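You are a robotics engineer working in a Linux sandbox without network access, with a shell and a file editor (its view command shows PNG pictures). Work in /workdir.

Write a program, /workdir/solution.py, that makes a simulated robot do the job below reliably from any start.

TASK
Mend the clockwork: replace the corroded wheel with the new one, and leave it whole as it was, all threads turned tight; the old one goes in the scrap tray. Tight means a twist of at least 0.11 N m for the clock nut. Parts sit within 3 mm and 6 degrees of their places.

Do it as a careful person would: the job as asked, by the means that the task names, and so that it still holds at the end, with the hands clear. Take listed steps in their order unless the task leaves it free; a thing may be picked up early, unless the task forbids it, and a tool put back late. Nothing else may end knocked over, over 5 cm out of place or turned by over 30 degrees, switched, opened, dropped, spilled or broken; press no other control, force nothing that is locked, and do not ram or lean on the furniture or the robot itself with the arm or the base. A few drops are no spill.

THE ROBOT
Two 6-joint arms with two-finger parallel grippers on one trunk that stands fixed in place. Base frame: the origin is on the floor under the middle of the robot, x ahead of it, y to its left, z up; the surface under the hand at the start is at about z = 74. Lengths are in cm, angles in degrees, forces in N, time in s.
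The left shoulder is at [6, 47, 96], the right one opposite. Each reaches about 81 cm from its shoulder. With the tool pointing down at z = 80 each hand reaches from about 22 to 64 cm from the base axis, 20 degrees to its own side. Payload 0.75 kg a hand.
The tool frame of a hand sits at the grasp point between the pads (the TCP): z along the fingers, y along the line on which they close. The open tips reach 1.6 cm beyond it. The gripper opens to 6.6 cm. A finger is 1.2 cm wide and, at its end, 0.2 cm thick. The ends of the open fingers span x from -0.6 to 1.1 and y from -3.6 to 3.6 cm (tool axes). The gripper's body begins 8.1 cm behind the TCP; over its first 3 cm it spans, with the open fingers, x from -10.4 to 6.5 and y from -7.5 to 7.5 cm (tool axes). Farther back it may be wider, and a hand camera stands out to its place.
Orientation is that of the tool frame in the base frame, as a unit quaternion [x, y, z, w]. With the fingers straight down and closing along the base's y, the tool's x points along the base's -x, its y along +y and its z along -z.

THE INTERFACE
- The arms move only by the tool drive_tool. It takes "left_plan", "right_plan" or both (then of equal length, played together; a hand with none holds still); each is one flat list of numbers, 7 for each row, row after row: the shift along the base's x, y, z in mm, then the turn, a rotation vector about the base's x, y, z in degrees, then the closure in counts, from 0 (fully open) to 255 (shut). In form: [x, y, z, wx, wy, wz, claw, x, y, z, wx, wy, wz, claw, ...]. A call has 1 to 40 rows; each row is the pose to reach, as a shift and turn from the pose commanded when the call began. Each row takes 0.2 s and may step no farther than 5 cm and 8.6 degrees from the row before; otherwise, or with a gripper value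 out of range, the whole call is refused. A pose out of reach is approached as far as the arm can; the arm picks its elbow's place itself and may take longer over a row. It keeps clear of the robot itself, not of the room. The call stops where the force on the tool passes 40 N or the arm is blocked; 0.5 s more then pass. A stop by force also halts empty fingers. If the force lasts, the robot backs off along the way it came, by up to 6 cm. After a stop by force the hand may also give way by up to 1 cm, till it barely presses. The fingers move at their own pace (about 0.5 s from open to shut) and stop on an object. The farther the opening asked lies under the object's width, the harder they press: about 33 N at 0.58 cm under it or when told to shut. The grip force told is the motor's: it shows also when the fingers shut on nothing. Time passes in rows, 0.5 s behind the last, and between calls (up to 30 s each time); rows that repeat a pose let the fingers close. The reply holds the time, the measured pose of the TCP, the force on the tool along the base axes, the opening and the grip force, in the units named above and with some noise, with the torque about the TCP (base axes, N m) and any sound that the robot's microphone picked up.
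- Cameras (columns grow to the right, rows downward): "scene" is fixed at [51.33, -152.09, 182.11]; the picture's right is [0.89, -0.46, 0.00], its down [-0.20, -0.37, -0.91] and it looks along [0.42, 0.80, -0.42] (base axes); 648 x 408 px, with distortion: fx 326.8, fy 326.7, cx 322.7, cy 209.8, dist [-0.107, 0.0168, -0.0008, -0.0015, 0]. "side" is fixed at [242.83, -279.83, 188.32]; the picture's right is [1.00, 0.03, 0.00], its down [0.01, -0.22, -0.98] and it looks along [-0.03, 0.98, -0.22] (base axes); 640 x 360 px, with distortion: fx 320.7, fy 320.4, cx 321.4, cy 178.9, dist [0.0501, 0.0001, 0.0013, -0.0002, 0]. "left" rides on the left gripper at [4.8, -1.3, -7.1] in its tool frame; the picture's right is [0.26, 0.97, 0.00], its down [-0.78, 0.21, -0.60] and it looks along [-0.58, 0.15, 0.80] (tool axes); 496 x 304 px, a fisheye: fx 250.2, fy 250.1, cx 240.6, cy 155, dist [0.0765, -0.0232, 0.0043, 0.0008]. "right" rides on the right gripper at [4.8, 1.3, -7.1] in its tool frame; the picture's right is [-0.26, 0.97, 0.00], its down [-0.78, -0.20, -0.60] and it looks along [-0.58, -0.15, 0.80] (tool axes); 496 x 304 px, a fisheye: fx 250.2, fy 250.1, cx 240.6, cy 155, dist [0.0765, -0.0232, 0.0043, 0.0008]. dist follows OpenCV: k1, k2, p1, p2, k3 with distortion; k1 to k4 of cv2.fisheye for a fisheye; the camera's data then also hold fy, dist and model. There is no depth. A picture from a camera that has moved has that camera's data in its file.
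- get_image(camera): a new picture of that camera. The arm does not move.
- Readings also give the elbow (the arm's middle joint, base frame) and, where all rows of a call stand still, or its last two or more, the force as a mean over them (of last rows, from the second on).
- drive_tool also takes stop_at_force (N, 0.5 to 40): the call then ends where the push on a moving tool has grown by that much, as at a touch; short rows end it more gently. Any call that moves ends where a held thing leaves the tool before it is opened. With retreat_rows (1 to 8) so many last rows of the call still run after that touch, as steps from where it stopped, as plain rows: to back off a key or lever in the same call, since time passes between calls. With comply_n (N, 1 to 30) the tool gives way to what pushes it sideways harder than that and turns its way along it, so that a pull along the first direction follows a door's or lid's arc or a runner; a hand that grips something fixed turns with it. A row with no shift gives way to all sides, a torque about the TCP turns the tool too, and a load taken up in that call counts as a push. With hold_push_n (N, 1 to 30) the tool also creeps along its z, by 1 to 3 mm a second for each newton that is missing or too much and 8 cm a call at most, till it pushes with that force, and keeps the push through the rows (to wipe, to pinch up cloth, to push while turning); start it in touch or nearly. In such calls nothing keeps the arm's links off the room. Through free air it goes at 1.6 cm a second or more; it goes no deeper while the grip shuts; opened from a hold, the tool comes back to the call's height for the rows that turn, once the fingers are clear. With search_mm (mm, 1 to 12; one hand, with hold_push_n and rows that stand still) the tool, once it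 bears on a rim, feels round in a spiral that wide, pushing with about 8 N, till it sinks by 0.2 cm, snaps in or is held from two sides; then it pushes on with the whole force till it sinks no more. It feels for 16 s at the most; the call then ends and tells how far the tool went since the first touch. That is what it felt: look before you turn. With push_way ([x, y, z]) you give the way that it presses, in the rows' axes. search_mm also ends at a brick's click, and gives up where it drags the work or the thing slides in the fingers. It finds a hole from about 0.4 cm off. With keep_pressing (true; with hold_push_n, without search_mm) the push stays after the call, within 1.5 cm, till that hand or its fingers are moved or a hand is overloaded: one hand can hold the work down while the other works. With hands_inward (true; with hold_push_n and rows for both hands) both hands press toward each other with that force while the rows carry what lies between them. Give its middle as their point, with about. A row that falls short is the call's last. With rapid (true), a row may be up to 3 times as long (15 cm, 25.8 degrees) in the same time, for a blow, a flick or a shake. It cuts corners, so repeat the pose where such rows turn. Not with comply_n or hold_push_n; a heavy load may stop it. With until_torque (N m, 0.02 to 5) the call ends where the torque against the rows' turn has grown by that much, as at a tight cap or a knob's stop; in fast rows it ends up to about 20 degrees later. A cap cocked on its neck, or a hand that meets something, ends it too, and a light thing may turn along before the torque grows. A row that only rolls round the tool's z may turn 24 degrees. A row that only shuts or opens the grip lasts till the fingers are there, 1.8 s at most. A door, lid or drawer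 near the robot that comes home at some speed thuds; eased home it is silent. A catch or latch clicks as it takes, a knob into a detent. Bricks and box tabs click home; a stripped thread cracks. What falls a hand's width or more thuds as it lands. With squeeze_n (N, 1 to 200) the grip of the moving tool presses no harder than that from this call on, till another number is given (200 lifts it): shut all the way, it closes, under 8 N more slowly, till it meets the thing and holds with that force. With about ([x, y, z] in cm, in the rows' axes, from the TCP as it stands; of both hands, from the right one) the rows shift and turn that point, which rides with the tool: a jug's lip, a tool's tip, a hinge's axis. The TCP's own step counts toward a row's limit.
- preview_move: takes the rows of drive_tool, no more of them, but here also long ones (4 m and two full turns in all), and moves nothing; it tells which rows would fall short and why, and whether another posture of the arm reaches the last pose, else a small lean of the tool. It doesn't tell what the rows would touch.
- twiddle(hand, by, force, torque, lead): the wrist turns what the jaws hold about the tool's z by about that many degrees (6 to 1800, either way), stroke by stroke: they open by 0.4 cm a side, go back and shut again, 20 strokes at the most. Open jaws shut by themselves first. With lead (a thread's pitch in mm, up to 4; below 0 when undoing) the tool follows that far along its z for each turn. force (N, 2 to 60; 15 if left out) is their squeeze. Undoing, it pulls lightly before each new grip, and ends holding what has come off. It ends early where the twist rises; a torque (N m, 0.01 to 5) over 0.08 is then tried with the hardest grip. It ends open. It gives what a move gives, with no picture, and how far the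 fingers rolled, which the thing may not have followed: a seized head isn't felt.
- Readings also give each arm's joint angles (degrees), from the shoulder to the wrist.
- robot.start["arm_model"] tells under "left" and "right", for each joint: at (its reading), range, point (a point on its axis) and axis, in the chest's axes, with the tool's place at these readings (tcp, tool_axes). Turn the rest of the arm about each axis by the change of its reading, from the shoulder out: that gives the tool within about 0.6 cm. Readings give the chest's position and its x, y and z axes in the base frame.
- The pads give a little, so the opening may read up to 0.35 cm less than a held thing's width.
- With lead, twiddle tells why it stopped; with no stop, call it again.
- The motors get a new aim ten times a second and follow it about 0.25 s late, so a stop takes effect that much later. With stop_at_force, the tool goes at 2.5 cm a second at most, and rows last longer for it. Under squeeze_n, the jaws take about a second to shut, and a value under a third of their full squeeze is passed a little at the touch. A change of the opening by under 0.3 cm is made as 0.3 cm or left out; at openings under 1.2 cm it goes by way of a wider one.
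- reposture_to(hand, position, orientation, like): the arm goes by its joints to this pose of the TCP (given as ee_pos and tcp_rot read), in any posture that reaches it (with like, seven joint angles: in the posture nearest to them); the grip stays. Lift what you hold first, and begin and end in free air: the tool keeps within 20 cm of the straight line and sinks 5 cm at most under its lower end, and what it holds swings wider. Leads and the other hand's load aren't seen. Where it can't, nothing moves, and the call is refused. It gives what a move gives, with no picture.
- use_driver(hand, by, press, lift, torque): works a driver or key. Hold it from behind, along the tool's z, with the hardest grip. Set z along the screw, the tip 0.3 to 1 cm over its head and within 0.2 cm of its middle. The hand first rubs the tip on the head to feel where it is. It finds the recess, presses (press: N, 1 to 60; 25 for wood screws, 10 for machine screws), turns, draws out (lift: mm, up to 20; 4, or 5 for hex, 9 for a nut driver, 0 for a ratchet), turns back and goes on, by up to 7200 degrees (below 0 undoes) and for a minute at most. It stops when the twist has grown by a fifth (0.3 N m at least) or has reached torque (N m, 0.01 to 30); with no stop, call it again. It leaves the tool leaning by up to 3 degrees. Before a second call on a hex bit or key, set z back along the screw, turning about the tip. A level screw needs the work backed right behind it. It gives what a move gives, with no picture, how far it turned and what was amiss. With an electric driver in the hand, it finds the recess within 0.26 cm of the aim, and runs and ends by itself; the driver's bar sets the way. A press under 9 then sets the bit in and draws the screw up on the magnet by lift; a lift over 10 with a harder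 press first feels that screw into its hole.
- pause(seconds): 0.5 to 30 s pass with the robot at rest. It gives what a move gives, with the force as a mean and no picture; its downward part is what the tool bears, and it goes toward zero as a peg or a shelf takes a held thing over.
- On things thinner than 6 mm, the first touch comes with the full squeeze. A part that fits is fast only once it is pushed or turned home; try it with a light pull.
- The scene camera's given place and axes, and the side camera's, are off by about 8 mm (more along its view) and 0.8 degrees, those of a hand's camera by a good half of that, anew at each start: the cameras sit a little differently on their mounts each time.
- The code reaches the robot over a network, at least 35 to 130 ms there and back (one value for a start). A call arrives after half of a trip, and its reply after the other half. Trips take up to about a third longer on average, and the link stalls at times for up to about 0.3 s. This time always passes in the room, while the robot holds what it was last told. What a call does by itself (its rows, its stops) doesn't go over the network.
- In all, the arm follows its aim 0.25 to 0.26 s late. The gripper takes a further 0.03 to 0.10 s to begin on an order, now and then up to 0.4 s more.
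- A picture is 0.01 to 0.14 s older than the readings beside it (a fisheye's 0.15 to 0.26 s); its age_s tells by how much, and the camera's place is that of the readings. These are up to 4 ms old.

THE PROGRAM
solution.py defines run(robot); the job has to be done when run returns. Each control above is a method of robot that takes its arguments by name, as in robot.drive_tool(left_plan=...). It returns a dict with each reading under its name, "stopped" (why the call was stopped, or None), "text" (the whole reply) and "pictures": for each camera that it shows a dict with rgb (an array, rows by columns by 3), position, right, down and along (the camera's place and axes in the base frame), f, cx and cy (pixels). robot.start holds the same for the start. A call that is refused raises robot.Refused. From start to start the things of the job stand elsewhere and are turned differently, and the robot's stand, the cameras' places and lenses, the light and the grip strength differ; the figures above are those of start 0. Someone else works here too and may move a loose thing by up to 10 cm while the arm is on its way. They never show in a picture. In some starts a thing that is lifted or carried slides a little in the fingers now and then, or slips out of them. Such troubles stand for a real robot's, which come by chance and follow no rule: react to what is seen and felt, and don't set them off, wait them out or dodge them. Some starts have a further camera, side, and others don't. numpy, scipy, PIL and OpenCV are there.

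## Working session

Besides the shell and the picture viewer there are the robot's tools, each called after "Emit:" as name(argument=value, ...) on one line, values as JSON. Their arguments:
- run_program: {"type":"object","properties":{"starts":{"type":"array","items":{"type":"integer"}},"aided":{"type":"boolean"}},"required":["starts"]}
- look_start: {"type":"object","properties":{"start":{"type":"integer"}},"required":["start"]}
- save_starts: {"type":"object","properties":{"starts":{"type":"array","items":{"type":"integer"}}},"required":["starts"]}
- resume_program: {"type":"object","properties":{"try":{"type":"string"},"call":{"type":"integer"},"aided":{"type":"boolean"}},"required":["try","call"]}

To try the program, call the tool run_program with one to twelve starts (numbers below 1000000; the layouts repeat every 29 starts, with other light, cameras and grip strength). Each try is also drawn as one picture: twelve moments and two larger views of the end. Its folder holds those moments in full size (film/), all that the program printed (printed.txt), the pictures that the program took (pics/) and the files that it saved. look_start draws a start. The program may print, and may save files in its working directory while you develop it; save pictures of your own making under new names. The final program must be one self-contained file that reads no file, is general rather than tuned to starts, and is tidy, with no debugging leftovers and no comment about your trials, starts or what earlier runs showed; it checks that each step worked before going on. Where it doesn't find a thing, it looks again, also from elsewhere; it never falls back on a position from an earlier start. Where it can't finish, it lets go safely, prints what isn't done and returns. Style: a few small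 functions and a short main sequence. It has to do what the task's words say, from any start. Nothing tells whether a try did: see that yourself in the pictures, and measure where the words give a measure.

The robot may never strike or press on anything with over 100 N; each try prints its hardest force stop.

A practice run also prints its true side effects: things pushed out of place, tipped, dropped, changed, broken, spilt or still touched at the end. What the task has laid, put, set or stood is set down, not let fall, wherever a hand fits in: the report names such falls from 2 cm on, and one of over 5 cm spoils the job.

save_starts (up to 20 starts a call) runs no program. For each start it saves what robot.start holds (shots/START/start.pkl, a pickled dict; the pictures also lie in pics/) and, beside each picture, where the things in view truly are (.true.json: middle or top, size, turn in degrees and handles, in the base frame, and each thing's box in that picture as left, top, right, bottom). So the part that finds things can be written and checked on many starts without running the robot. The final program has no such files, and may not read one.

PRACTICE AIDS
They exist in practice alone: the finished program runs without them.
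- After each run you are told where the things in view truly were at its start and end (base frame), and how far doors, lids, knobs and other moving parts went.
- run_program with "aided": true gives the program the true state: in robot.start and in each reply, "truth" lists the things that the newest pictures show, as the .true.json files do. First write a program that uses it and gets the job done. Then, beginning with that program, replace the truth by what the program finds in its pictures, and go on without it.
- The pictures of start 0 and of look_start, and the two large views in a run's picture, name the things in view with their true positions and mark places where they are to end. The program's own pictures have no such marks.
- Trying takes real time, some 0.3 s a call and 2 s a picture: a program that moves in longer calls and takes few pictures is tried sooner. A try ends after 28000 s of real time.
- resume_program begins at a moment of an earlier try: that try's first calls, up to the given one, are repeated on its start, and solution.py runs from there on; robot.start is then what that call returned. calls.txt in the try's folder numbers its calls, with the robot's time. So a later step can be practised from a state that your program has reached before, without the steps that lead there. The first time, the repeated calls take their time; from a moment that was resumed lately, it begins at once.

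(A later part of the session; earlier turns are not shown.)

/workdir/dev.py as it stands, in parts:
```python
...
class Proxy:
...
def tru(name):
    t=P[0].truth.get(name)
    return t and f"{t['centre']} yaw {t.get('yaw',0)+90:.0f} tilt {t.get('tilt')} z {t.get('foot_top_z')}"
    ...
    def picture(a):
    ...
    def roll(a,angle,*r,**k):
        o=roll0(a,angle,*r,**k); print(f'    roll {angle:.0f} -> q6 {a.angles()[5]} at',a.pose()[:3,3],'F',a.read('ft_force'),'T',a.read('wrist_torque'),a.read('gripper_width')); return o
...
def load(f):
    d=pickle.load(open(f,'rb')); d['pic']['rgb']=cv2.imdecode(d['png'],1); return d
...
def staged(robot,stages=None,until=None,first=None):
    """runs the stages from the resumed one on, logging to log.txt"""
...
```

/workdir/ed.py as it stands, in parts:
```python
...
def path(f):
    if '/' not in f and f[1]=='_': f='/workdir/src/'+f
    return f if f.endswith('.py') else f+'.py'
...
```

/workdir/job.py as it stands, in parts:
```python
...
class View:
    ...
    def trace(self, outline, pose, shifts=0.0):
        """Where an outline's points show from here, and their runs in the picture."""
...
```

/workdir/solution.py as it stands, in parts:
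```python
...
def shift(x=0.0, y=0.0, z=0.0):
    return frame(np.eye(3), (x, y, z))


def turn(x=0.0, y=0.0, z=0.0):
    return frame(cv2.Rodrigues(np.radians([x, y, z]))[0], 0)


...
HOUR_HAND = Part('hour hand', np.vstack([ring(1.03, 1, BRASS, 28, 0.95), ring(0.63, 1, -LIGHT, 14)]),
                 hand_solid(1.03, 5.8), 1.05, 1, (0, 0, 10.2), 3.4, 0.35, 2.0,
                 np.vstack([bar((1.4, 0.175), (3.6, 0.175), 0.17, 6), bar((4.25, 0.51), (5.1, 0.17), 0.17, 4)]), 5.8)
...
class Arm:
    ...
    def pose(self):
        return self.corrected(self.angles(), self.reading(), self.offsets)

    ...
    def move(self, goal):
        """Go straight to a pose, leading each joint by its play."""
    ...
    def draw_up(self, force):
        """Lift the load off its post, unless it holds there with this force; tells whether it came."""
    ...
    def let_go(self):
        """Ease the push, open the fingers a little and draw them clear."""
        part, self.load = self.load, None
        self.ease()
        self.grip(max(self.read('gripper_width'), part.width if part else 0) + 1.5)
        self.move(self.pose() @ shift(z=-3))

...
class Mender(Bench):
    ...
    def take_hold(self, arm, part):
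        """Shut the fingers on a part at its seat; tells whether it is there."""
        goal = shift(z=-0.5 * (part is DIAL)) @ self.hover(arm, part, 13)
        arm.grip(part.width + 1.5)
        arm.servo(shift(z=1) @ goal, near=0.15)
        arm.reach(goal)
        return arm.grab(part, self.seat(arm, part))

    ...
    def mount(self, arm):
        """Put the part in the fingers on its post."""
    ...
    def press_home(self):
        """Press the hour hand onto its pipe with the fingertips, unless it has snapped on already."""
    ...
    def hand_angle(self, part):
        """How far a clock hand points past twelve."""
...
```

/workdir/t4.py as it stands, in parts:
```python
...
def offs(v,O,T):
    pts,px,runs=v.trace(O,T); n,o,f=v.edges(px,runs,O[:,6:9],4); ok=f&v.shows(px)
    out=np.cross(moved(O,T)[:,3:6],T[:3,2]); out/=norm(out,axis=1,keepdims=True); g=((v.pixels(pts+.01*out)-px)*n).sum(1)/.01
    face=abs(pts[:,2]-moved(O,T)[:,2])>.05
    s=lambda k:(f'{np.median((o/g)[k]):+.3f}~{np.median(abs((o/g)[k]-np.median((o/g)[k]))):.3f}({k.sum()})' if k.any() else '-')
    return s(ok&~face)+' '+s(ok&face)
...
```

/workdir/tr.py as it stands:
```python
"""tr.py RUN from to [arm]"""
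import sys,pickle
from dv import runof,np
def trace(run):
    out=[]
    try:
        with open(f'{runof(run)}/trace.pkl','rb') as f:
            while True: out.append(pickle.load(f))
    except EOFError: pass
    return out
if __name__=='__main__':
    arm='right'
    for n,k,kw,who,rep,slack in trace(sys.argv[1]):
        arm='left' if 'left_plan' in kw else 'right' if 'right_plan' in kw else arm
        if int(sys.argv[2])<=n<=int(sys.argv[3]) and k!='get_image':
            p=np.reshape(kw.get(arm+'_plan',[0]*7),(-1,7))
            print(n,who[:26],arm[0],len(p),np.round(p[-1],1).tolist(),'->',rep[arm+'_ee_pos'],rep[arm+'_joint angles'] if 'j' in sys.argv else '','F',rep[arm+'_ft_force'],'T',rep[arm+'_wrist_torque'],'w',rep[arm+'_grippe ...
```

```bash
cd /workdir && cp old/solution_073.py solution.py; d=$(ls -d runs/*start153 | tail -1); echo $d; grep -E '##|slide (press_home)|heard|see_clock<press' $d/log.txt | cut -c1-250
```

```text
runs/078_start153
```

```bash
cd /workdir && sed -n 1,60p runs/078_start153/log.txt | cut -c1-300
```

```text
resumed /workdir/runs/074_start153/state_rebuild_minute_hand.pkl
=== STATE trial_hour_hand t=885.7 calls 0
      truth clock movement [44.3, -8.8, 80.8] yaw 43 tilt 0 z [74.0, 87.6]
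      truth hour wheel [44.3, -8.8, 83.3] yaw 44 tilt 0 z [81.5, 85.1]
      truth new wheel [40.1, -8.6, 81.7] yaw 184 tilt 0 z [80.8, 82.5]
      truth dial ring [44.8, -8.3, 83.2] yaw 43 tilt 0 z [82.8, 83.7]
      truth minute hand [50.2, -26.7, 74.5] yaw 18 tilt 0 z [74.0, 75.0]
      truth hour hand [46.0, -7.1, 84.7] yaw 44 tilt 0 z [84.2, 85.2]
      truth clock nut [39.8, -43.8, 74.7] yaw 37 tilt 0 z [74.0, 75.5]
      truth corroded wheel [52.2, -46.2, 75.3] yaw 137 tilt 0 z [74.4, 76.1]
      truth scrap tray [52.0, -46.0, 75.2] yaw 0 tilt 0 z [74.0, 76.4]
  [0] fit see_clock<hover<take_hold share 0.96 at [44.73 -8.9  73.82] yaw 43.3 tilt 0.1 moved [-0.01 -0.03 -0.18 -0.03  0.05  0.22]
    servo take_hold<lift_off<<genexpr> 2 calls ok None err [ 0.01  0.01  0.12 -0.14  0.27 -0.01]
    slide reach<take_hold<lift_off 4 calls left -0.02 err [-0.01 -0.05  0.02  0.33 -0.28 -0.12] z/F 0.00/2 -0.29/1 -0.65/1 -0.80/-0
    servo reach<take_hold<lift_off 0 calls ok None err [-0.01 -0.05  0.02  0.33 -0.28 -0.12]
    grip grab<take_hold<lift_off 1.99 22.8 N at [44.96 -8.65 85.92] F [-5.2, -4.8, -0.3]
    slide draw_up<lift_off<<genexpr> 5 calls left 4.15 err [ 0.04  0.02  4.15  0.24 -0.28 -0.13] z/F 0.00/-4 0.00/-4 0.00/-4 0.00/-4 0.06/-12
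    slide draw_up<lift_off<<genexpr> 0 calls left 0.06 err [ 0.04  0.02 -0.06  0.24 -0.28 -0.13] z/F 
  [1] fit see_clock<hover<take_hold share 0.96 at [44.75 -8.88 73.92] yaw 43.2 tilt 0.0 moved [ 0.01  0.01 -0.08  0.03  0.03 -0.11]
    servo take_hold<lift_off<<genexpr> 1 calls ok None err [ 0.06 -0.1  -0.13 -0.15 -0.15 -0.56]
    slide reach<take_hold<lift_off 4 calls left -0.03 err [ 0.03 -0.07  0.03 -0.18 -0.41  0.01] z/F 0.00/2 -0.25/0 -0.54/1 -0.88/2
    servo reach<take_hold<lift_off 0 calls ok None err [ 0.03 -0.07  0.03 -0.18 -0.41  0.01]
    grip grab<take_hold<lift_off 1.99 22.9 N at [44.95 -8.67 86.02] F [-1.8, -2.0, 0.6]
=== STATE lost1_hour_hand t=922.1 calls 38
      truth hour hand [46.0, -7.2, 84.7] yaw 44 tilt 0 z [84.2, 85.2]
  [2] fit see_clock<hover<take_hold share 0.97 at [44.76 -8.88 73.94] yaw 43.1 tilt 0.0 moved [ 0.01 -0.   -0.06  0.    0.02 -0.09]
    servo take_hold<recover<attempt 1 calls ok None err [ 0.05  0.04 -0.    0.02 -0.08 -0.29]
    slide reach<take_hold<recover 4 calls left -0.00 err [ 0.07  0.1   0.    0.84 -0.61  0.05] z/F 0.00/0 -0.21/1 -0.41/1 -0.76/1
    servo reach<take_hold<recover 0 calls ok None err [ 0.07  0.1   0.    0.84 -0.61  0.05]
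    grip grab<take_hold<recover 1.99 23.1 N at [44.84 -8.76 86.08] F [1.7, 2.3, 0.1]
=== STATE trial_hour_hand t=934.7 calls 50
  [3] fit see_clock<hover<take_hold share 0.96 at [44.75 -8.9  73.93] yaw 43.1 tilt 0.0 moved [-0.01 -0.01 -0.07  0.01  0.02 -0.05]
    servo take_hold<lift_off<<genexpr> 2 calls ok None err [ 0.01  0.14  0.08 -0.22 -0.06 -0.46]
    slide reach<take_hold<lift_off 4 calls left -0.02 err [ 0.1   0.09  0.02  0.53 -0.74 -0.  ] z/F 0.00/-1 -0.28/-0 -0.28/0 -0.84/-0
    servo reach<take_hold<lift_off 0 calls ok None err [ 0.1   0.09  0.02  0.53 -0.74 -0.  ]
    grip grab<take_hold<lift_off 1.99 22.8 N at [44.76 -8.85 85.87] F [5.7, 4.8, 1.3]
    slide draw_up<lift_off<<genexpr> 3 calls left 4.10 err [ 0.06  0.03  4.1   0.13 -0.32 -0.1 ] z/F 0.00/-8 0.00/-8 0.10/-12
    slide draw_up<lift_off<<genexpr> 9 calls left 0.14 err [ 0.04  0.03 -0.14  0.19 -0.17  0.01] z/F 0.00/-11 0.00/-9 0.00/-7 -0.01/1 -0.01/0 -0.01/-0 -0.02/5 -0.02/6 -0.02/6
  [4] fit see_clock<hover<take_hold share 0.96 at [44.77 -8.86 73.94] yaw 43.1 tilt 0.0 moved [ 0.02  0.03 -0.06  0.03  0.01  0.03]
    servo take_hold<lift_off<<genexpr> 1 calls ok None err [ 0.06  0.02  0.09  0.05 -0.08  0.05]
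    slide reach<take_hold<lift_off 6 calls left -0.07 err [ 0.12 -0.01  0.07  0.66 -0.7   0.04] z/F 0.00/1 -0.22/0 -0.31/0 -0.37/1 -0.40/1 -0.59/1
    servo reach<take_hold<lift_off 0 calls ok None err [ 0.12 -0.01  0.07  0.66 -0.7   0.04]
    grip grab<take_hold<lift_off 1.99 23.1 N at [44.88 -8.71 86.04] F [3.6, 3.3, 2.9]
=== STATE lost2_hour_hand t=979.1 calls 98
  [5] fit see_clock<hover<take_hold share 0.97 at [44.73 -8.89 73.92] yaw 43.2 tilt 0.0 moved [-0.04 -0.02 -0.08 -0.    0.04  0.08]
    servo take_hold<recover<attempt 2 calls ok None err [ 0.03 -0.06 -0.09  0.14  0.25  0.5 ]
    slide reach<take_hold<recover 5 calls left -0.00 err [ 0.04 -0.11  0.    0.27 -0.08 -0.37] z/F 0.00/2 -0.27/1 -0.76/0 -0.87/0 -0.96/0
    servo reach<take_hold<recover 0 calls ok None err [ 0.04 -0.11  0.    0.27 -0.08 -0.37]
    grip grab<take_hold<recover 1.99 23.3 N at [44.95 -8.66 86.04] F [1.7, 2.2, 1.4]
=== STATE trial_hour_hand t=993.2 calls 112
  [6] fit see_clock<hover<take_hold share 0.96 at [44.76 -8.9  73.93] yaw 43.1 tilt 0.0 moved [ 0.02 -0.   -0.07 -0.    0.02 -0.02]
    servo take_hold<lift_off<<genexpr> 3 calls ok None err [ 0.12 -0.   -0.12  0.08  0.07 -0.25]
    slide reach<take_hold<lift_off 6 calls left 0.00 err [ 0.07  0.05 -0.    0.51 -0.38 -0.16] z/F 0.00/0 -0.15/-1 -0.16/-1 -0.23/-1 -0.55/-1 -0.89/0
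    servo reach<take_hold<lift_off 0 calls ok None err [ 0.07  0.05 -0.    0.51 -0.38 -0.16]
    grip grab<take_hold<lift_off 1.99 23.1 N at [44.86 -8.72 86.08] F [0.5, -1.8, 0.8]
    slide draw_up<lift_off<<genexpr> 4 calls left 4.11 err [ 0.02  0.01  4.11  0.43 -0.44  0.03] z/F 0.00/-7 0.00/-7 0.00/-9 0.09/-12
    slide draw_up<lift_off<<genexpr> 8 calls left 0.16 err [ 0.02  0.04 -0.16  0.47 -0.55  0.14] z/F 0.00/-13 0.00/-10 0.00/-9 0.00/-8 0.00/-1 -0.01/1 -0.01/4 -0.01/5
  [7] fit see_clock<hover<take_hold share 0.97 at [44.74 -8.88 73.92] yaw 43.2 tilt 0.0 moved [-0.02  0.01 -0.08  0.    0.03  0.02]
    servo take_hold<lift_off<<genexpr> 3 calls ok None err [ 0.07 -0.11 -0.19  0.73 -0.89  0.09]
    slide reach<take_hold<lift_off 6 calls left 0.04 err [-0.07  0.16 -0.04  0.88 -0.97  0.14] z/F 0.00/-0 -0.26/0 -0.52/0 -0.66/0 -0.78/1 -1.14/0
```

```bash
cd /workdir && python3 tr.py 78_153 22 38 | cut -c1-200; echo; python3 tr.py 74_153 240 268 | cut -c1-200; grep -n -B3 -A2 'heard: pop' runs/074_start153/log.txt | cut -c1-260
```

```text
22 drive<move<servo r 3 [-1.8, 0.4, -30.4, -0.9, 1.5, 1.0, 120.0] -> [44.57, -8.73, 87.45]  F [1.2, 0.5, 1.3] T [-0.06, 0.0, -0.03] w 3.49 0.1 
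23 drive<nudge<slide r 1 [1.7, -2.2, -2.5, -0.0, 0.0, -1.4, 120.0] -> [44.44, -8.76, 87.17]  F [0.4, 0.9, 2.1] T [-0.07, 0.04, 0.08] w 3.49 0.1 
24 drive<nudge<slide r 1 [1.6, -0.9, -3.0, -0.0, 0.0, -0.0, 120.0] -> [44.55, -8.82, 86.92]  F [0.8, 0.2, 0.5] T [-0.07, 0.01, 0.01] w 3.49 0.0 
25 drive<nudge<slide r 1 [0.8, -0.1, -2.5, -0.0, 0.0, -0.0, 120.0] -> [44.68, -8.88, 86.63]  F [-0.4, 1.1, 1.2] T [-0.09, 0.01, 0.02] w 3.49 0.1 
26 drive<nudge<slide r 1 [-4.6, 4.7, -2.4, 0.0, -0.0, 1.1, 120.0] -> [44.61, -8.76, 86.29]  F [0.9, 0.9, 2.4] T [-0.04, 0.04, 0.02] w 3.49 0.1 
27 drive<grip<grab r 3 [0.0, 0.0, 0.0, 0.0, 0.0, 0.0, 255.0] -> [44.63, -8.8, 86.28]  F [-1.8, -2.0, 0.6] T [0.02, -0.02, -0.04] w 1.99 22.9 
28 drive<nudge<slide r 1 [2.2, 2.0, 6.3, -0.0, 0.0, -0.0, 255.0] -> [44.63, -8.79, 86.29]  F [-3.1, -4.3, -3.2] T [0.09, -0.07, 0.03] w 1.99 23.5 
29 drive<slide<draw_up r 1 [-0.6, -0.9, 2.5, 0.0, 0.0, 0.0, 255.0] -> [44.62, -8.79, 86.29]  F [0.1, -0.4, -5.4] T [0.17, -0.11, -0.04] w 1.99 23.3 
30 drive<slide<draw_up r 1 [0.0, -0.1, 2.5, 0.0, 0.0, 0.0, 255.0] -> [44.62, -8.79, 86.29]  F [-1.3, -0.8, -6.3] T [0.16, -0.11, -0.07] w 1.99 23.2 
31 drive<slide<draw_up r 1 [-0.3, -0.2, 2.5, 0.0, 0.0, 0.0, 255.0] -> [44.6, -8.81, 86.32]  F [-0.6, -1.6, -11.0] T [0.21, -0.16, -0.05] w 1.99 22.6 
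32 drive<slide<draw_up r 1 [-0.1, -0.3, 2.5, 0.0, 0.0, 0.0, 255.0] -> [44.57, -8.82, 86.37]  F [0.5, -2.0, -10.6] T [0.21, -0.15, -0.02] w 1.99 23.4 
33 drive<slide<draw_up r 1 [0.1, -0.4, 2.5, 0.0, 0.0, 0.0, 255.0] -> [44.51, -8.86, 86.5]  F [-1.0, 0.1, -12.0] T [0.16, -0.21, -0.04] w 1.99 23.0 
34 drive<slide<draw_up r 1 [-0.2, 0.0, 2.5, 0.0, 0.0, 0.0, 255.0] -> [44.47, -8.92, 86.6]  F [-0.7, -1.0, -12.0] T [0.15, -0.15, -0.02] w 1.99 23.4 
35 drive<slide<draw_up r 1 [-0.2, -0.2, 2.5, 0.0, 0.0, 0.0, 255.0] -> [44.4, -9.0, 87.06]  F [1.3, 1.0, -5.1] T [-0.02, -0.06, -0.06] w 0.53 23.3 
36 drive<nudge<ease r 1 [0.1, 0.1, 1.5, -0.0, 0.0, -0.0, 255.0] -> [44.39, -9.0, 87.06]  F [0.9, 0.4, -6.1] T [0.0, -0.07, -0.07] w 0.55 23.3 
37 drive<grip<let_go r 3 [0.0, 0.0, 0.0, 0.0, 0.0, 0.0, 174.0] -> [44.28, -9.01, 87.11]  F [-0.6, 0.2, -2.8] T [-0.02, -0.06, 0.02] w 2.06 0.2 
38 drive<move<let_go r 3 [1.0, 1.1, 44.5, 1.1, -1.1, 0.2, 174.0] -> [44.54, -8.72, 91.52]  F [-0.6, -0.7, -2.0] T [0.0, -0.07, -0.02] w 2.06 0.1 

240 drive<nudge<servo r 1 [-5.3, 5.7, -0.3, -0.0, 0.0, -0.0, 120.0] -> [44.52, -8.84, 87.17]  F [-0.8, -1.1, 0.5] T [-0.02, -0.03, 0.02] w 3.46 0.0 
241 drive<nudge<slide r 1 [5.3, -4.6, -2.8, -0.0, 0.0, -1.0, 120.0] -> [44.69, -8.83, 87.0]  F [1.0, 0.4, 1.3] T [-0.08, 0.01, 0.03] w 3.46 0.1 
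242 drive<nudge<slide r 1 [-0.4, -0.3, -2.5, -0.0, 0.0, -0.0, 120.0] -> [44.71, -8.92, 86.75]  F [0.9, 1.4, 1.9] T [-0.03, 0.03, 0.03] w 3.46 0.1 
243 drive<nudge<slide r 1 [-4.6, 4.8, -2.4, -0.0, 0.0, -0.0, 120.0] -> [44.6, -8.8, 86.53]  F [0.7, 0.5, 1.0] T [-0.05, 0.04, 0.04] w 3.46 0.1 
244 drive<nudge<slide r 1 [4.7, -4.8, -2.0, 0.0, -0.0, 0.5, 120.0] -> [44.59, -8.95, 86.18]  F [-1.0, -2.1, 0.0] T [0.01, -0.03, -0.05] w 3.46 0.2 
245 drive<grip<grab r 3 [0.0, 0.0, 0.0, 0.0, 0.0, 0.0, 255.0] -> [44.54, -8.88, 86.16]  F [-0.7, 0.3, 1.4] T [0.05, 0.06, -0.12] w 1.99 23.1 
246 drive<nudge<slide r 1 [2.6, 2.7, 6.3, -0.0, 0.0, -0.0, 255.0] -> [44.54, -8.86, 86.16]  F [-6.0, -4.2, -3.5] T [0.09, -0.06, -0.02] w 1.99 23.0 
247 drive<slide<draw_up r 1 [-0.0, -0.0, 2.5, 0.0, 0.0, 0.0, 255.0] -> [44.55, -8.89, 86.3]  F [-4.2, -4.1, -0.3] T [0.09, -0.02, -0.05] w 1.99 23.3 
248 drive<slide<draw_up r 1 [-0.0, -0.0, 2.5, 0.0, 0.0, 0.0, 255.0] -> [44.54, -8.9, 86.38]  F [-3.7, -2.9, -0.9] T [0.07, -0.04, -0.03] w 1.99 22.9 
249 drive<slide<draw_up r 1 [-0.0, -0.0, 2.5, 0.0, 0.0, 0.0, 255.0] -> [44.54, -8.91, 86.46]  F [-3.2, -1.5, -1.3] T [0.08, -0.04, -0.03] w 1.99 23.5 
250 drive<slide<draw_up r 1 [-0.0, -0.0, 2.5, 0.0, 0.0, 0.0, 255.0] -> [44.51, -8.93, 86.58]  F [-2.3, -2.7, -1.0] T [0.04, -0.04, -0.03] w 1.99 22.7 
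251 drive<slide<draw_up r 1 [-0.0, -0.0, 2.5, 0.0, 0.0, 0.0, 255.0] -> [44.62, -8.93, 86.97]  F [-2.1, -3.2, -1.1] T [0.05, -0.02, -0.03] w 1.99 23.2 
252 drive<slide<draw_up r 1 [-0.0, -0.0, 2.5, 0.0, 0.0, 0.0, 255.0] -> [44.62, -8.96, 87.08]  F [-2.9, -2.1, -1.5] T [0.06, 0.0, 0.02] w 1.99 22.8 
253 drive<slide<draw_up r 1 [-0.0, -0.0, 2.5, 0.0, 0.0, 0.0, 255.0] -> [44.59, -8.96, 87.18]  F [-2.1, -2.3, -2.8] T [0.03, 0.02, 0.02] w 1.99 23.2 
254 drive<slide<draw_up r 1 [-0.0, -0.0, 2.5, 0.0, 0.0, 0.0, 255.0] -> [44.54, -9.02, 87.22]  F [-1.4, -2.2, -2.1] T [0.02, 0.01, 0.0] w 1.99 23.4 
255 drive<slide<draw_up r 1 [-0.0, -0.0, 2.5, 0.0, 0.0, 0.0, 255.0] -> [44.55, -9.01, 87.38]  F [-1.2, -0.6, -3.1] T [0.05, -0.01, -0.03] w 1.99 22.9 
256 drive<slide<draw_up r 1 [-0.0, -0.0, 2.5, 0.0, 0.0, 0.0, 255.0] -> [44.53, -9.05, 87.47]  F [-0.5, -0.6, -2.5] T [0.11, 0.0, -0.04] w 1.99 22.7 
257 drive<slide<draw_up r 1 [-0.0, -0.0, 2.5, 0.0, 0.0, 0.0, 255.0] -> [44.61, -8.97, 87.83]  F [0.7, 0.9, -1.8] T [0.03, 0.01, -0.04] w 1.99 23.2 
258 drive<slide<draw_up r 1 [-0.0, -0.0, 2.5, 0.0, 0.0, 0.0, 255.0] -> [44.53, -9.02, 87.87]  F [0.2, 0.4, -3.2] T [0.09, -0.02, -0.02] w 1.99 23.4 
259 drive<slide<draw_up r 1 [-0.0, -0.0, 2.5, 0.0, 0.0, 0.0, 255.0] -> [44.61, -8.97, 88.19]  F [-0.1, -0.2, -2.8] T [0.06, -0.03, -0.03] w 1.99 22.9 
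260 drive<slide<draw_up r 1 [-0.0, -0.0, 2.5, 0.0, 0.0, 0.0, 255.0] -> [44.61, -8.99, 88.35]  F [0.1, 0.7, -3.0] T [0.06, -0.04, -0.04] w 1.99 23.6 
261 drive<slide<draw_up r 1 [-0.0, -0.0, 2.5, 0.0, 0.0, 0.0, 255.0] -> [44.6, -9.01, 88.55]  F [-0.2, 0.3, -2.6] T [0.02, 0.01, -0.06] w 1.99 23.4 
262 drive<slide<draw_up r 1 [-0.0, -0.0, 2.5, 0.0, 0.0, 0.0, 255.0] -> [44.64, -8.93, 88.86]  F [0.9, 0.9, -2.5] T [0.0, 0.01, -0.03] w 1.99 22.9 
263 drive<slide<draw_up r 1 [-0.0, -0.0, 2.5, 0.0, 0.0, 0.0, 255.0] -> [44.66, -8.95, 89.03]  F [0.6, 0.6, -2.8] T [0.05, 0.0, 0.01] w 1.99 23.0 
264 drive<slide<draw_up r 1 [-0.0, -0.0, 2.5, 0.0, 0.0, 0.0, 255.0] -> [44.64, -8.98, 89.29]  F [0.0, -0.4, -3.1] T [0.06, -0.01, -0.01] w 1.99 23.3 
265 drive<slide<draw_up r 1 [-0.0, -0.0, 2.5, 0.0, 0.0, 0.0, 255.0] -> [44.66, -8.94, 89.61]  F [0.7, 0.1, -2.8] T [0.02, -0.02, -0.03] w 1.99 23.0 
266 drive<slide<draw_up r 1 [-0.0, -0.0, 2.5, 0.0, 0.0, 0.0, 255.0] -> [44.68, -8.93, 89.76]  F [1.0, -0.2, -3.0] T [0.02, -0.03, 0.05] w 1.99 22.8 
267 drive<slide<draw_up r 1 [-0.0, -0.0, 2.5, 0.0, 0.0, 0.0, 255.0] -> [44.7, -8.9, 90.07]  F [1.0, 0.3, -2.3] T [0.03, 0.0, -0.02] w 1.99 23.3 
268 drive<slide<draw_up r 1 [-0.0, -0.0, 2.5, 0.0, 0.0, 0.0, 255.0] -> [44.66, -8.91, 90.36]  F [0.1, 0.4, -2.4] T [0.07, 0.0, -0.07] w 1.99 22.8 
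135-    slide reach<take_hold<lift_off 4 calls left -0.15 err [ 0.07  0.09  0.15 -0.02  0.05 -0.06] z/F 0.00/1 -0.25/2 -0.47/1 -0.82/0
136-    servo reach<take_hold<lift_off 0 calls ok None err [ 0.07  0.09  0.15 -0.02  0.05 -0.06]
137-    grip grab<take_hold<lift_off 1.99 23.1 N at [44.86 -8.75 85.9 ] F [-0.7, 0.3, 1.4]
138:   >> drive_tool heard: pop
139-    slide draw_up<lift_off<<genexpr> 23 calls left 0.02 err [-0.14  0.03  0.02  1.71 -1.4   0.05] z/F 0.00/-4 0.14/-0 0.22/-1 0.30/-1 0.42/-1 0.81/-1 0.92/-2 1.02/-3 1.06/-2 1.22/-3 1.31/-2 1.67/-2 1.71/-3 2.03/-3 2.19/-3 2.39/-3 2.70/-2 2.87/-3 3.13/-3 3.
140-    slide put<strip<attempt 8 calls left 0.65 err [ 0.07  0.19 -0.65  0.21 -0.21 -0.22] z/F 0.00/1 -0.23/0 -0.54/1 -0.73/2 -1.01/1 -1.25/1 -1.46/0 -1.54/6
```

```bash
cd /workdir && python3 - <<'P'
import glob,pickle,numpy as np
rows=[]
for d in sorted(glob.glob('runs/*/trace.pkl')):
    tr=[]
    try:
        with open(d,'rb') as f:
            while 1: tr.append(pickle.load(f))
    except Exception: pass
    for i,(n,k,kw,who,rep,sl) in enumerate(tr):
        if 'heard: pop' in rep.get('text',''):
            arm='left' if 'left_plan' in kw else 'right'
            pre=[t[4] for t in tr[max(0,i-7):i] if t[1]!='get_image']
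            rows.append((d[5:17],n,pre[0][arm+'_grip_force'],[round(p[arm+'_ft_force'][2]) for p in pre],[round(p[arm+'_ee_pos'][2]-pre[0][arm+'_ee_pos'][2],2) for p in pre]))
for r in rows: print(*r)
P
```

```text
042_start3/t 33 0.0 [0, 1, 0, 0, -1, -2, -7] [0.0, -0.2, -0.36, -0.93, -0.96, -0.95, -0.95]
044_start14/ 247 0.1 [0, 0, 0, 0, 0, 0, -4] [0.0, -0.11, -0.29, -0.38, -0.76, -0.78, -0.77]
044_start9/t 242 0.1 [0, -1, 0, 0, 0, -1, -1] [0.0, 0.79, 0.84, 0.83, 0.28, -0.47, -0.47]
044_start9/t 860 0.0 [0, 0, 0, 0, -4, -7, -12] [0.0, -0.26, -0.64, -0.67, -0.66, -0.66, -0.65]
044_start9/t 933 0.1 [1, 0, 0, 0, -4, -2, -10] [0.0, -0.07, -0.06, -0.05, -0.05, -0.06, -0.04]
048_start1/t 245 0.1 [0, 0, 1, 0, 0, -3, -4] [0.0, -0.45, -0.52, -0.68, -0.65, -0.65, -0.64]
048_start15/ 251 0.0 [1, 1, 1, -1, 0, 0, 0] [0.0, -0.18, -0.23, -0.85, -0.87, -0.88, -0.88]
048_start17/ 253 0.0 [0, 0, 1, 0, 1, 1, 0] [0.0, -0.18, -0.45, -0.51, -0.66, -1.3, -1.31]
048_start2/t 252 0.0 [0, 1, 1, 0, 3, 2, -3] [0.0, -0.01, -0.2, -0.63, -0.8, -0.8, -0.8]
049_start1/t 235 0.0 [-1, 2, 2, 1, -1, -4, -5] [0.0, -2.14, -2.58, -3.07, -3.18, -3.17, -3.17]
049_start15/ 251 0.0 [1, 0, 2, 1, 2, -2, -2] [0.0, -0.45, -0.85, -0.87, -0.87, -0.87, -0.87]
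049_start17/ 231 0.1 [0, -1, 1, 0, 0, 0, 1] [0.0, 0.01, 0.0, -0.01, -0.37, -0.61, -0.61]
049_start2/t 239 0.1 [2, 1, 0, 0, 0, 1, -6] [0.0, 0.0, 0.0, 0.0, -0.09, -0.09, -0.09]
050_start46/ 233 0.0 [1, 1, 1, 1, 2, 5, -6] [0.0, -0.37, -0.59, -0.81, -1.09, -1.21, -1.2]
050_start47/ 250 0.1 [0, 1, 1, 1, 0, 1, -3] [0.0, -0.12, -0.29, -0.88, -1.01, -1.0, -1.0]
050_start48/ 237 0.2 [1, 2, -1, 0, 1, 0, 0] [0.0, -1.88, -2.28, -2.46, -2.53, -2.95, -2.98]
050_start49/ 248 0.1 [2, 1, 0, 0, 0, 0, 1] [0.0, -1.62, -1.87, -2.24, -2.34, -2.83, -2.84]
050_start50/ 239 0.0 [2, 0, -1, 0, 0, 1, -3] [0.0, -0.46, -0.65, -0.93, -1.05, -1.12, -1.12]
050_start51/ 246 0.1 [0, 0, 1, 0, 0, -2, 0] [0.0, -0.15, -0.27, -0.61, -1.21, -0.88, -2.0]
050_start53/ 266 0.0 [0, 0, 1, 1, 0, 1, -7] [0.0, -0.34, -0.42, -0.55, -0.88, -0.94, -0.93]
050_start54/ 253 0.0 [2, 0, 2, 1, 1, 0, 1] [0.0, -0.06, -0.27, -0.29, -0.48, -1.02, -1.03]
050_start55/ 238 0.1 [2, 2, 0, 1, 0, 0] [0.0, -0.53, -1.0, -1.41, -1.66, -2.54]
050_start56/ 235 0.0 [0, 1, 2, 0, 0, 1, 1] [0.0, -1.87, -2.17, -2.54, -2.8, -2.98, -3.0]
051_start45/ 231 0.0 [0, -1, -1, -1, 0, -1, -2] [0.0, 0.32, 0.01, -0.76, -1.14, -1.14, -1.13]
051_start52/ 245 0.0 [1, 2, 1, 2, 2, -2, -2] [0.0, -0.36, -0.65, -0.71, -0.71, -0.71, -0.71]
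051_start55/ 241 0.0 [0, 0, 0, 1, 1, 1, 0] [0.0, -0.08, -0.14, -0.66, -0.72, -0.68, -0.68]
051_start57/ 245 0.0 [0, 1, 1, 2, 0, -5, -7] [0.0, -0.18, -0.39, -0.54, -0.54, -0.53, -0.52]
051_start58/ 262 0.1 [1, 2, 1, -1, 0, 0, -4] [0.0, -0.28, -0.43, -0.99, -0.98, -0.98, -0.98]
051_start59/ 244 0.0 [1, 1, 1, 0, 0, 0, 0] [0.0, -0.19, -0.72, -0.92, -0.89, -1.65, -1.69]
051_start60/ 247 0.1 [2, 3, 2, 1, 2, 1, 0] [0.0, -0.63, -0.88, -1.07, -1.29, -1.97, -1.97]
051_start61/ 244 0.1 [1, 1, 3, 1, -4, -5, -8] [0.0, -0.23, -0.5, -0.53, -0.52, -0.52, -0.51]
052_start64/ 233 0.1 [0, 0, 0, 0, 0, 0, 1] [0.0, -0.06, -0.15, -0.44, -0.69, -0.91, -0.94]
052_start65/ 287 0.2 [0, 0, -1, 1, 0, 0, 1] [0.0, 0.11, 0.22, 0.22, 0.3, -0.54, -1.0]
053_start68/ 229 0.2 [1, 0, 1, 1, 1, 0, 0] [0.0, -0.12, -0.28, -0.29, -0.29, -0.49, -0.48]
053_start69/ 238 0.0 [2, 1, 1, 2, 0, 0, -4] [0.0, -0.29, -0.47, -0.92, -1.07, -1.07, -1.07]
053_start70/ 239 0.0 [-1, -2, 1, 0, 0, 0, -1] [0.0, 1.15, 0.67, 0.29, 0.09, -0.3, -0.91]
053_start71/ 266 0.1 [0, 0, 0, 1, 0, 0, 0] [0.0, -0.77, 0.18, 0.04, -0.27, 0.2, -1.04]
053_start71/ 800 0.0 [0, 0, 1, -4, -1, -9, -9] [0.0, -0.35, -0.3, -0.29, -0.29, -0.28, -0.27]
053_start71/ 890 0.0 [2, 2, 6, -4, -6, -9, -10] [0.0, -0.4, -0.47, -0.46, -0.45, -0.45, -0.44]
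053_start72/ 253 0.1 [0, 0, 0, 0, 1, -1, 0] [0.0, -0.27, -0.28, -0.3, -0.47, -0.98, -1.05]
053_start72/ 852 0.2 [0, -1, 0, -6, -7, -10, -12] [0.0, -0.26, -0.26, -0.25, -0.25, -0.25, -0.24]
053_start73/ 238 0.0 [0, 0, 0, 0, 0, 0, -2] [0.0, -0.07, -0.71, -0.97, -1.12, -1.13, -1.13]
053_start74/ 245 0.0 [-1, 0, 1, -1, -1, 0, 0] [0.0, -0.79, -1.41, -1.9, -1.9, -2.35, -2.35]
053_start76/ 239 0.1 [2, 1, 2, 1, 1, -1, 1] [0.0, -0.36, -0.71, -1.04, -1.18, -1.25, -1.32]
053_start77/ 232 0.1 [1, 2, 1, -1, 1, -5, -4] [0.0, -0.28, -0.59, -0.73, -0.71, -0.7, -0.7]
053_start80/ 232 0.1 [0, 0, 1, 1, 1, -4, -6] [0.0, -0.09, -0.33, -0.67, -0.68, -0.67, -0.67]
053_start84/ 233 0.0 [2, 0, 1, -4, -6, -7, -8] [0.0, 0.91, 0.91, 0.91, 0.91, 0.92, 0.92]
054_start75/ 238 0.0 [1, 0, 0, -1, 1, 0, -1] [0.0, -0.53, -0.55, -0.83, -0.87, -0.99, -0.99]
054_start77/ 241 0.1 [1, 1, 1, 2, 0, 0, -3] [0.0, -0.29, -0.48, -0.8, -1.17, -1.17, -1.16]
054_start78/ 229 0.1 [1, 0, 0, 1, 2, -3, -6] [0.0, -0.25, -0.5, -0.86, -0.87, -0.88, -0.87]
054_start80/ 258 0.0 [-1, 0, 0, 1, 0, 0, 0] [0.0, -0.06, -0.16, -0.7, -1.04, -0.95, -0.95]
060_start85/ 234 0.0 [1, -1, 1, 0, 1, 1, 4] [0.0, -0.13, -0.38, -0.81, -0.92, -0.98, -1.06]
060_start86/ 238 0.1 [1, 2, 1, 0, -1, 0, -4] [0.0, -0.13, -0.44, -0.83, -1.09, -1.09, -1.08]
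060_start87/ 278 0.0 [0, 0, 0, -1, 0, -5, -8] [0.0, -0.23, -0.23, -0.91, -0.93, -0.92, -0.92]
060_start88/ 228 0.1 [1, 1, 0, 5, 3, 0, -4] [0.0, -0.4, -0.63, -0.62, -0.62, -0.62, -0.62]
060_start89/ 246 0.0 [1, -1, 0, 1, -1, 0, 0] [0.0, -0.17, -0.15, -0.51, -0.09, -0.76, -0.75]
060_start90/ 228 0.1 [1, 0, 0, 0, -1, 0, -1] [0.0, -0.07, -0.07, -0.26, -0.75, -0.91, -0.98]
060_start91/ 228 0.0 [0, 0, 0, 0, 0, 0, -3] [0.0, -0.16, -0.4, -0.69, -0.85, -0.91, -0.91]
060_start92/ 235 0.1 [-1, -2, 0, 0, 0, 0, 0] [0.0, -0.35, -0.61, -0.81, -1.0, -1.29, -1.3]
060_start93/ 234 0.1 [1, 1, 1, 1, 1, 2, -5] [0.0, -0.13, -0.35, -0.54, -0.77, -0.81, -0.8]
060_start94/ 236 0.0 [0, -1, 2, 0, 1, 0, -4] [0.0, -0.3, -0.34, -0.59, -0.82, -0.83, -0.83]
060_start95/ 238 0.1 [0, 2, -1, 0, 0, 0] [0.0, -1.18, -1.79, -1.97, -2.5, -2.51]
060_start96/ 248 0.0 [-1, 0, -1, 0, 0, 0, 1] [0.0, -0.28, -0.38, -0.39, -0.74, -1.08, -1.13]
067_start105 247 0.1 [1, 0, 1, 1, 0, 0, -6] [0.0, -0.36, -0.53, -0.65, -0.73, -0.73, -0.72]
067_start110 185 0.1 [-1, -1, 1, -1, 0, 0, 0] [0.0, -0.21, -0.16, -0.76, -1.12, -1.12, -1.12]
067_start120 223 0.1 [1, 2, 1, 1, 2, 1, 3] [0.0, -0.28, -0.47, -0.77, -0.93, -1.12, -1.42]
070_start139 232 0.0 [-1, 0, 0, 0, 0, -3, -8] [0.0, -0.09, -0.51, -0.75, -0.77, -0.76, -0.76]
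074_start145 255 0.0 [0, 0, 0, 0, 0, 0, 0] [0.0, -0.2, -0.48, -0.94, -1.0, -1.38, -1.37]
074_start153 247 0.0 [0, 1, 2, 1, 0, 1, -4] [0.0, -0.17, -0.42, -0.64, -0.99, -1.01, -1.01]
```

```bash
cd /workdir && cat > x11.py <<'P'
import sys; sys.path.insert(0,'/workdir')
from dev import *
def trial(b):
    a=b.worker; see=b.see_clock; offs=[(0,0),(0,0.25),(0,-0.3),(0.35,0),(0,0),(-0.3,0.1)]
    for tips,give,wig in (0.35,0,0),(-0.4,0.02,0),(0.35,0.02,1),(0.0,0.02,0),(-0.4,0.02,0),(0.35,0.02,2):
        HOUR_HAND.tips=tips; job.GIVE=give; ok=False
        try:
            b.take_hold(a,HOUR_HAND)
            if wig==1:
                p=a.pose(); a.move(p@shift(z=1)@turn(x=5)@shift(z=-1)); a.move(p@shift(z=1)@turn(x=-5)@shift(z=-1)); a.move(p)
            if wig==2:
                a.roll(10); a.roll(-10)
            ok=a.draw_up(25)
        except Lost: print('## slid off')
        HOUR_HAND.tips=0.35; job.GIVE=0.02
        a.picture(); print('##',tips,give,wig,'came',ok,tru('hour hand'),tru('hour wheel'))
        if not ok: a.let_go(); continue
        b.fitted.remove(HOUR_HAND); b.mount(a); a.picture(); print('## mounted snapped',a.snapped,tru('hour hand'))
        if a.snapped: continue
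        off=offs.pop(0)
        def s(arm):
            v=see(arm); b.clock=b.clock@shift(*off); return v
        b.see_clock=s; b.press_home(); del b.see_clock
        print('## off',off,'snapped',a.snapped,'angle',b.hand_angle(HOUR_HAND),tru('hour hand'))
def run(robot): LIMIT[0]=900; staged(robot,stages=[('x',None)]*5+[('trial',trial)])
P
cp x11.py solution.py
```

```text
(no output)
```

Emit:
resume_program(try="074_start153", call=742, aided=true)

```text
start 153: the program ran to its end; ended at 1034 s after 161 calls; force stops 0; side effects: none; picture: runs/079_start153/film.png
truly, at the start (base frame, cm): clock movement middle [44.3, -8.8, 80.8], turned -47.0 degrees; hour wheel middle [44.3, -8.8, 83.3], turned -47.0 degrees; new wheel middle [52.7, 19.6, 74.9], turned 127.0 degrees; dial ring middle [44.8, -8.3, 83.2], turned -47.0 degrees; minute hand middle [46.7, -6.5, 85.8], turned -47.0 degrees; hour hand middle [46.0, -7.2, 84.7], turned -47.0 degrees; clock nut middle [44.3, -8.8, 87.1], turned -47.0 degrees; corroded wheel middle [40.1, -8.6, 81.7], turned -47.0 degrees; scrap tray top [52.0, -46.0, 74.4], turned -90.0 degrees; scrap tray middle [52.0, -46.0, 75.2], turned -90.0 degrees
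truly, at the end (base frame, cm): clock movement middle [44.3, -8.8, 80.8], turned -47.0 degrees; hour wheel middle [44.3, -8.8, 83.3], turned -46.0 degrees; new wheel middle [40.1, -8.6, 81.7], turned 94.0 degrees; dial ring middle [44.8, -8.3, 83.2], turned -47.0 degrees; minute hand middle [50.2, -26.7, 74.5], turned -72.0 degrees; hour hand middle [46.0, -7.2, 84.7], turned -46.0 degrees; clock nut middle [39.8, -43.8, 74.7], turned -53.0 degrees; corroded wheel middle [52.2, -46.2, 75.3], turned 47.0 degrees; scrap tray top [52.0, -46.0, 74.4], turned -90.0 degrees; leaflet middle [72.0, -34.9, 87.3], turned -90.0 degrees; leaflet middle [74.1, 14.5, 87.3], turned 90.0 degrees; scrap tray middle [52.0, -46.0, 75.2], turned -90.0 degrees
done trial  lost [] calls 161 pics 12 real 227
```

```bash
cd /workdir && cp old/solution_073.py solution.py; d=$(ls -d runs/*start153 | tail -1); echo $d; grep -E '##|slide (press_home|draw_up)|heard|see_clock<press' $d/log.txt | cut -c1-250
```

```text
runs/079_start153
## slid off
## 0.35 0 0 came False [46.0, -7.1, 84.7] yaw 44 tilt 0 z [84.2, 85.2] [44.3, -8.8, 83.3] yaw 44 tilt 0 z [81.5, 85.1]
## slid off
## -0.4 0.02 0 came False [46.0, -7.2, 84.7] yaw 44 tilt 0 z [84.2, 85.2] [44.3, -8.8, 83.3] yaw 44 tilt 0 z [81.5, 85.1]
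## slid off
## 0.35 0.02 1 came False [46.0, -7.2, 84.7] yaw 44 tilt 0 z [84.2, 85.2] [44.3, -8.8, 83.3] yaw 44 tilt 0 z [81.5, 85.1]
## slid off
## 0.0 0.02 0 came False [46.0, -7.2, 84.7] yaw 44 tilt 0 z [84.2, 85.2] [44.3, -8.8, 83.3] yaw 44 tilt 0 z [81.5, 85.1]
## slid off
## -0.4 0.02 0 came False [46.0, -7.2, 84.7] yaw 44 tilt 0 z [84.2, 85.2] [44.3, -8.8, 83.3] yaw 44 tilt 0 z [81.5, 85.1]
## slid off
## 0.35 0.02 2 came False [46.0, -7.2, 84.7] yaw 44 tilt 0 z [84.2, 85.2] [44.3, -8.8, 83.3] yaw 44 tilt 0 z [81.5, 85.1]
```

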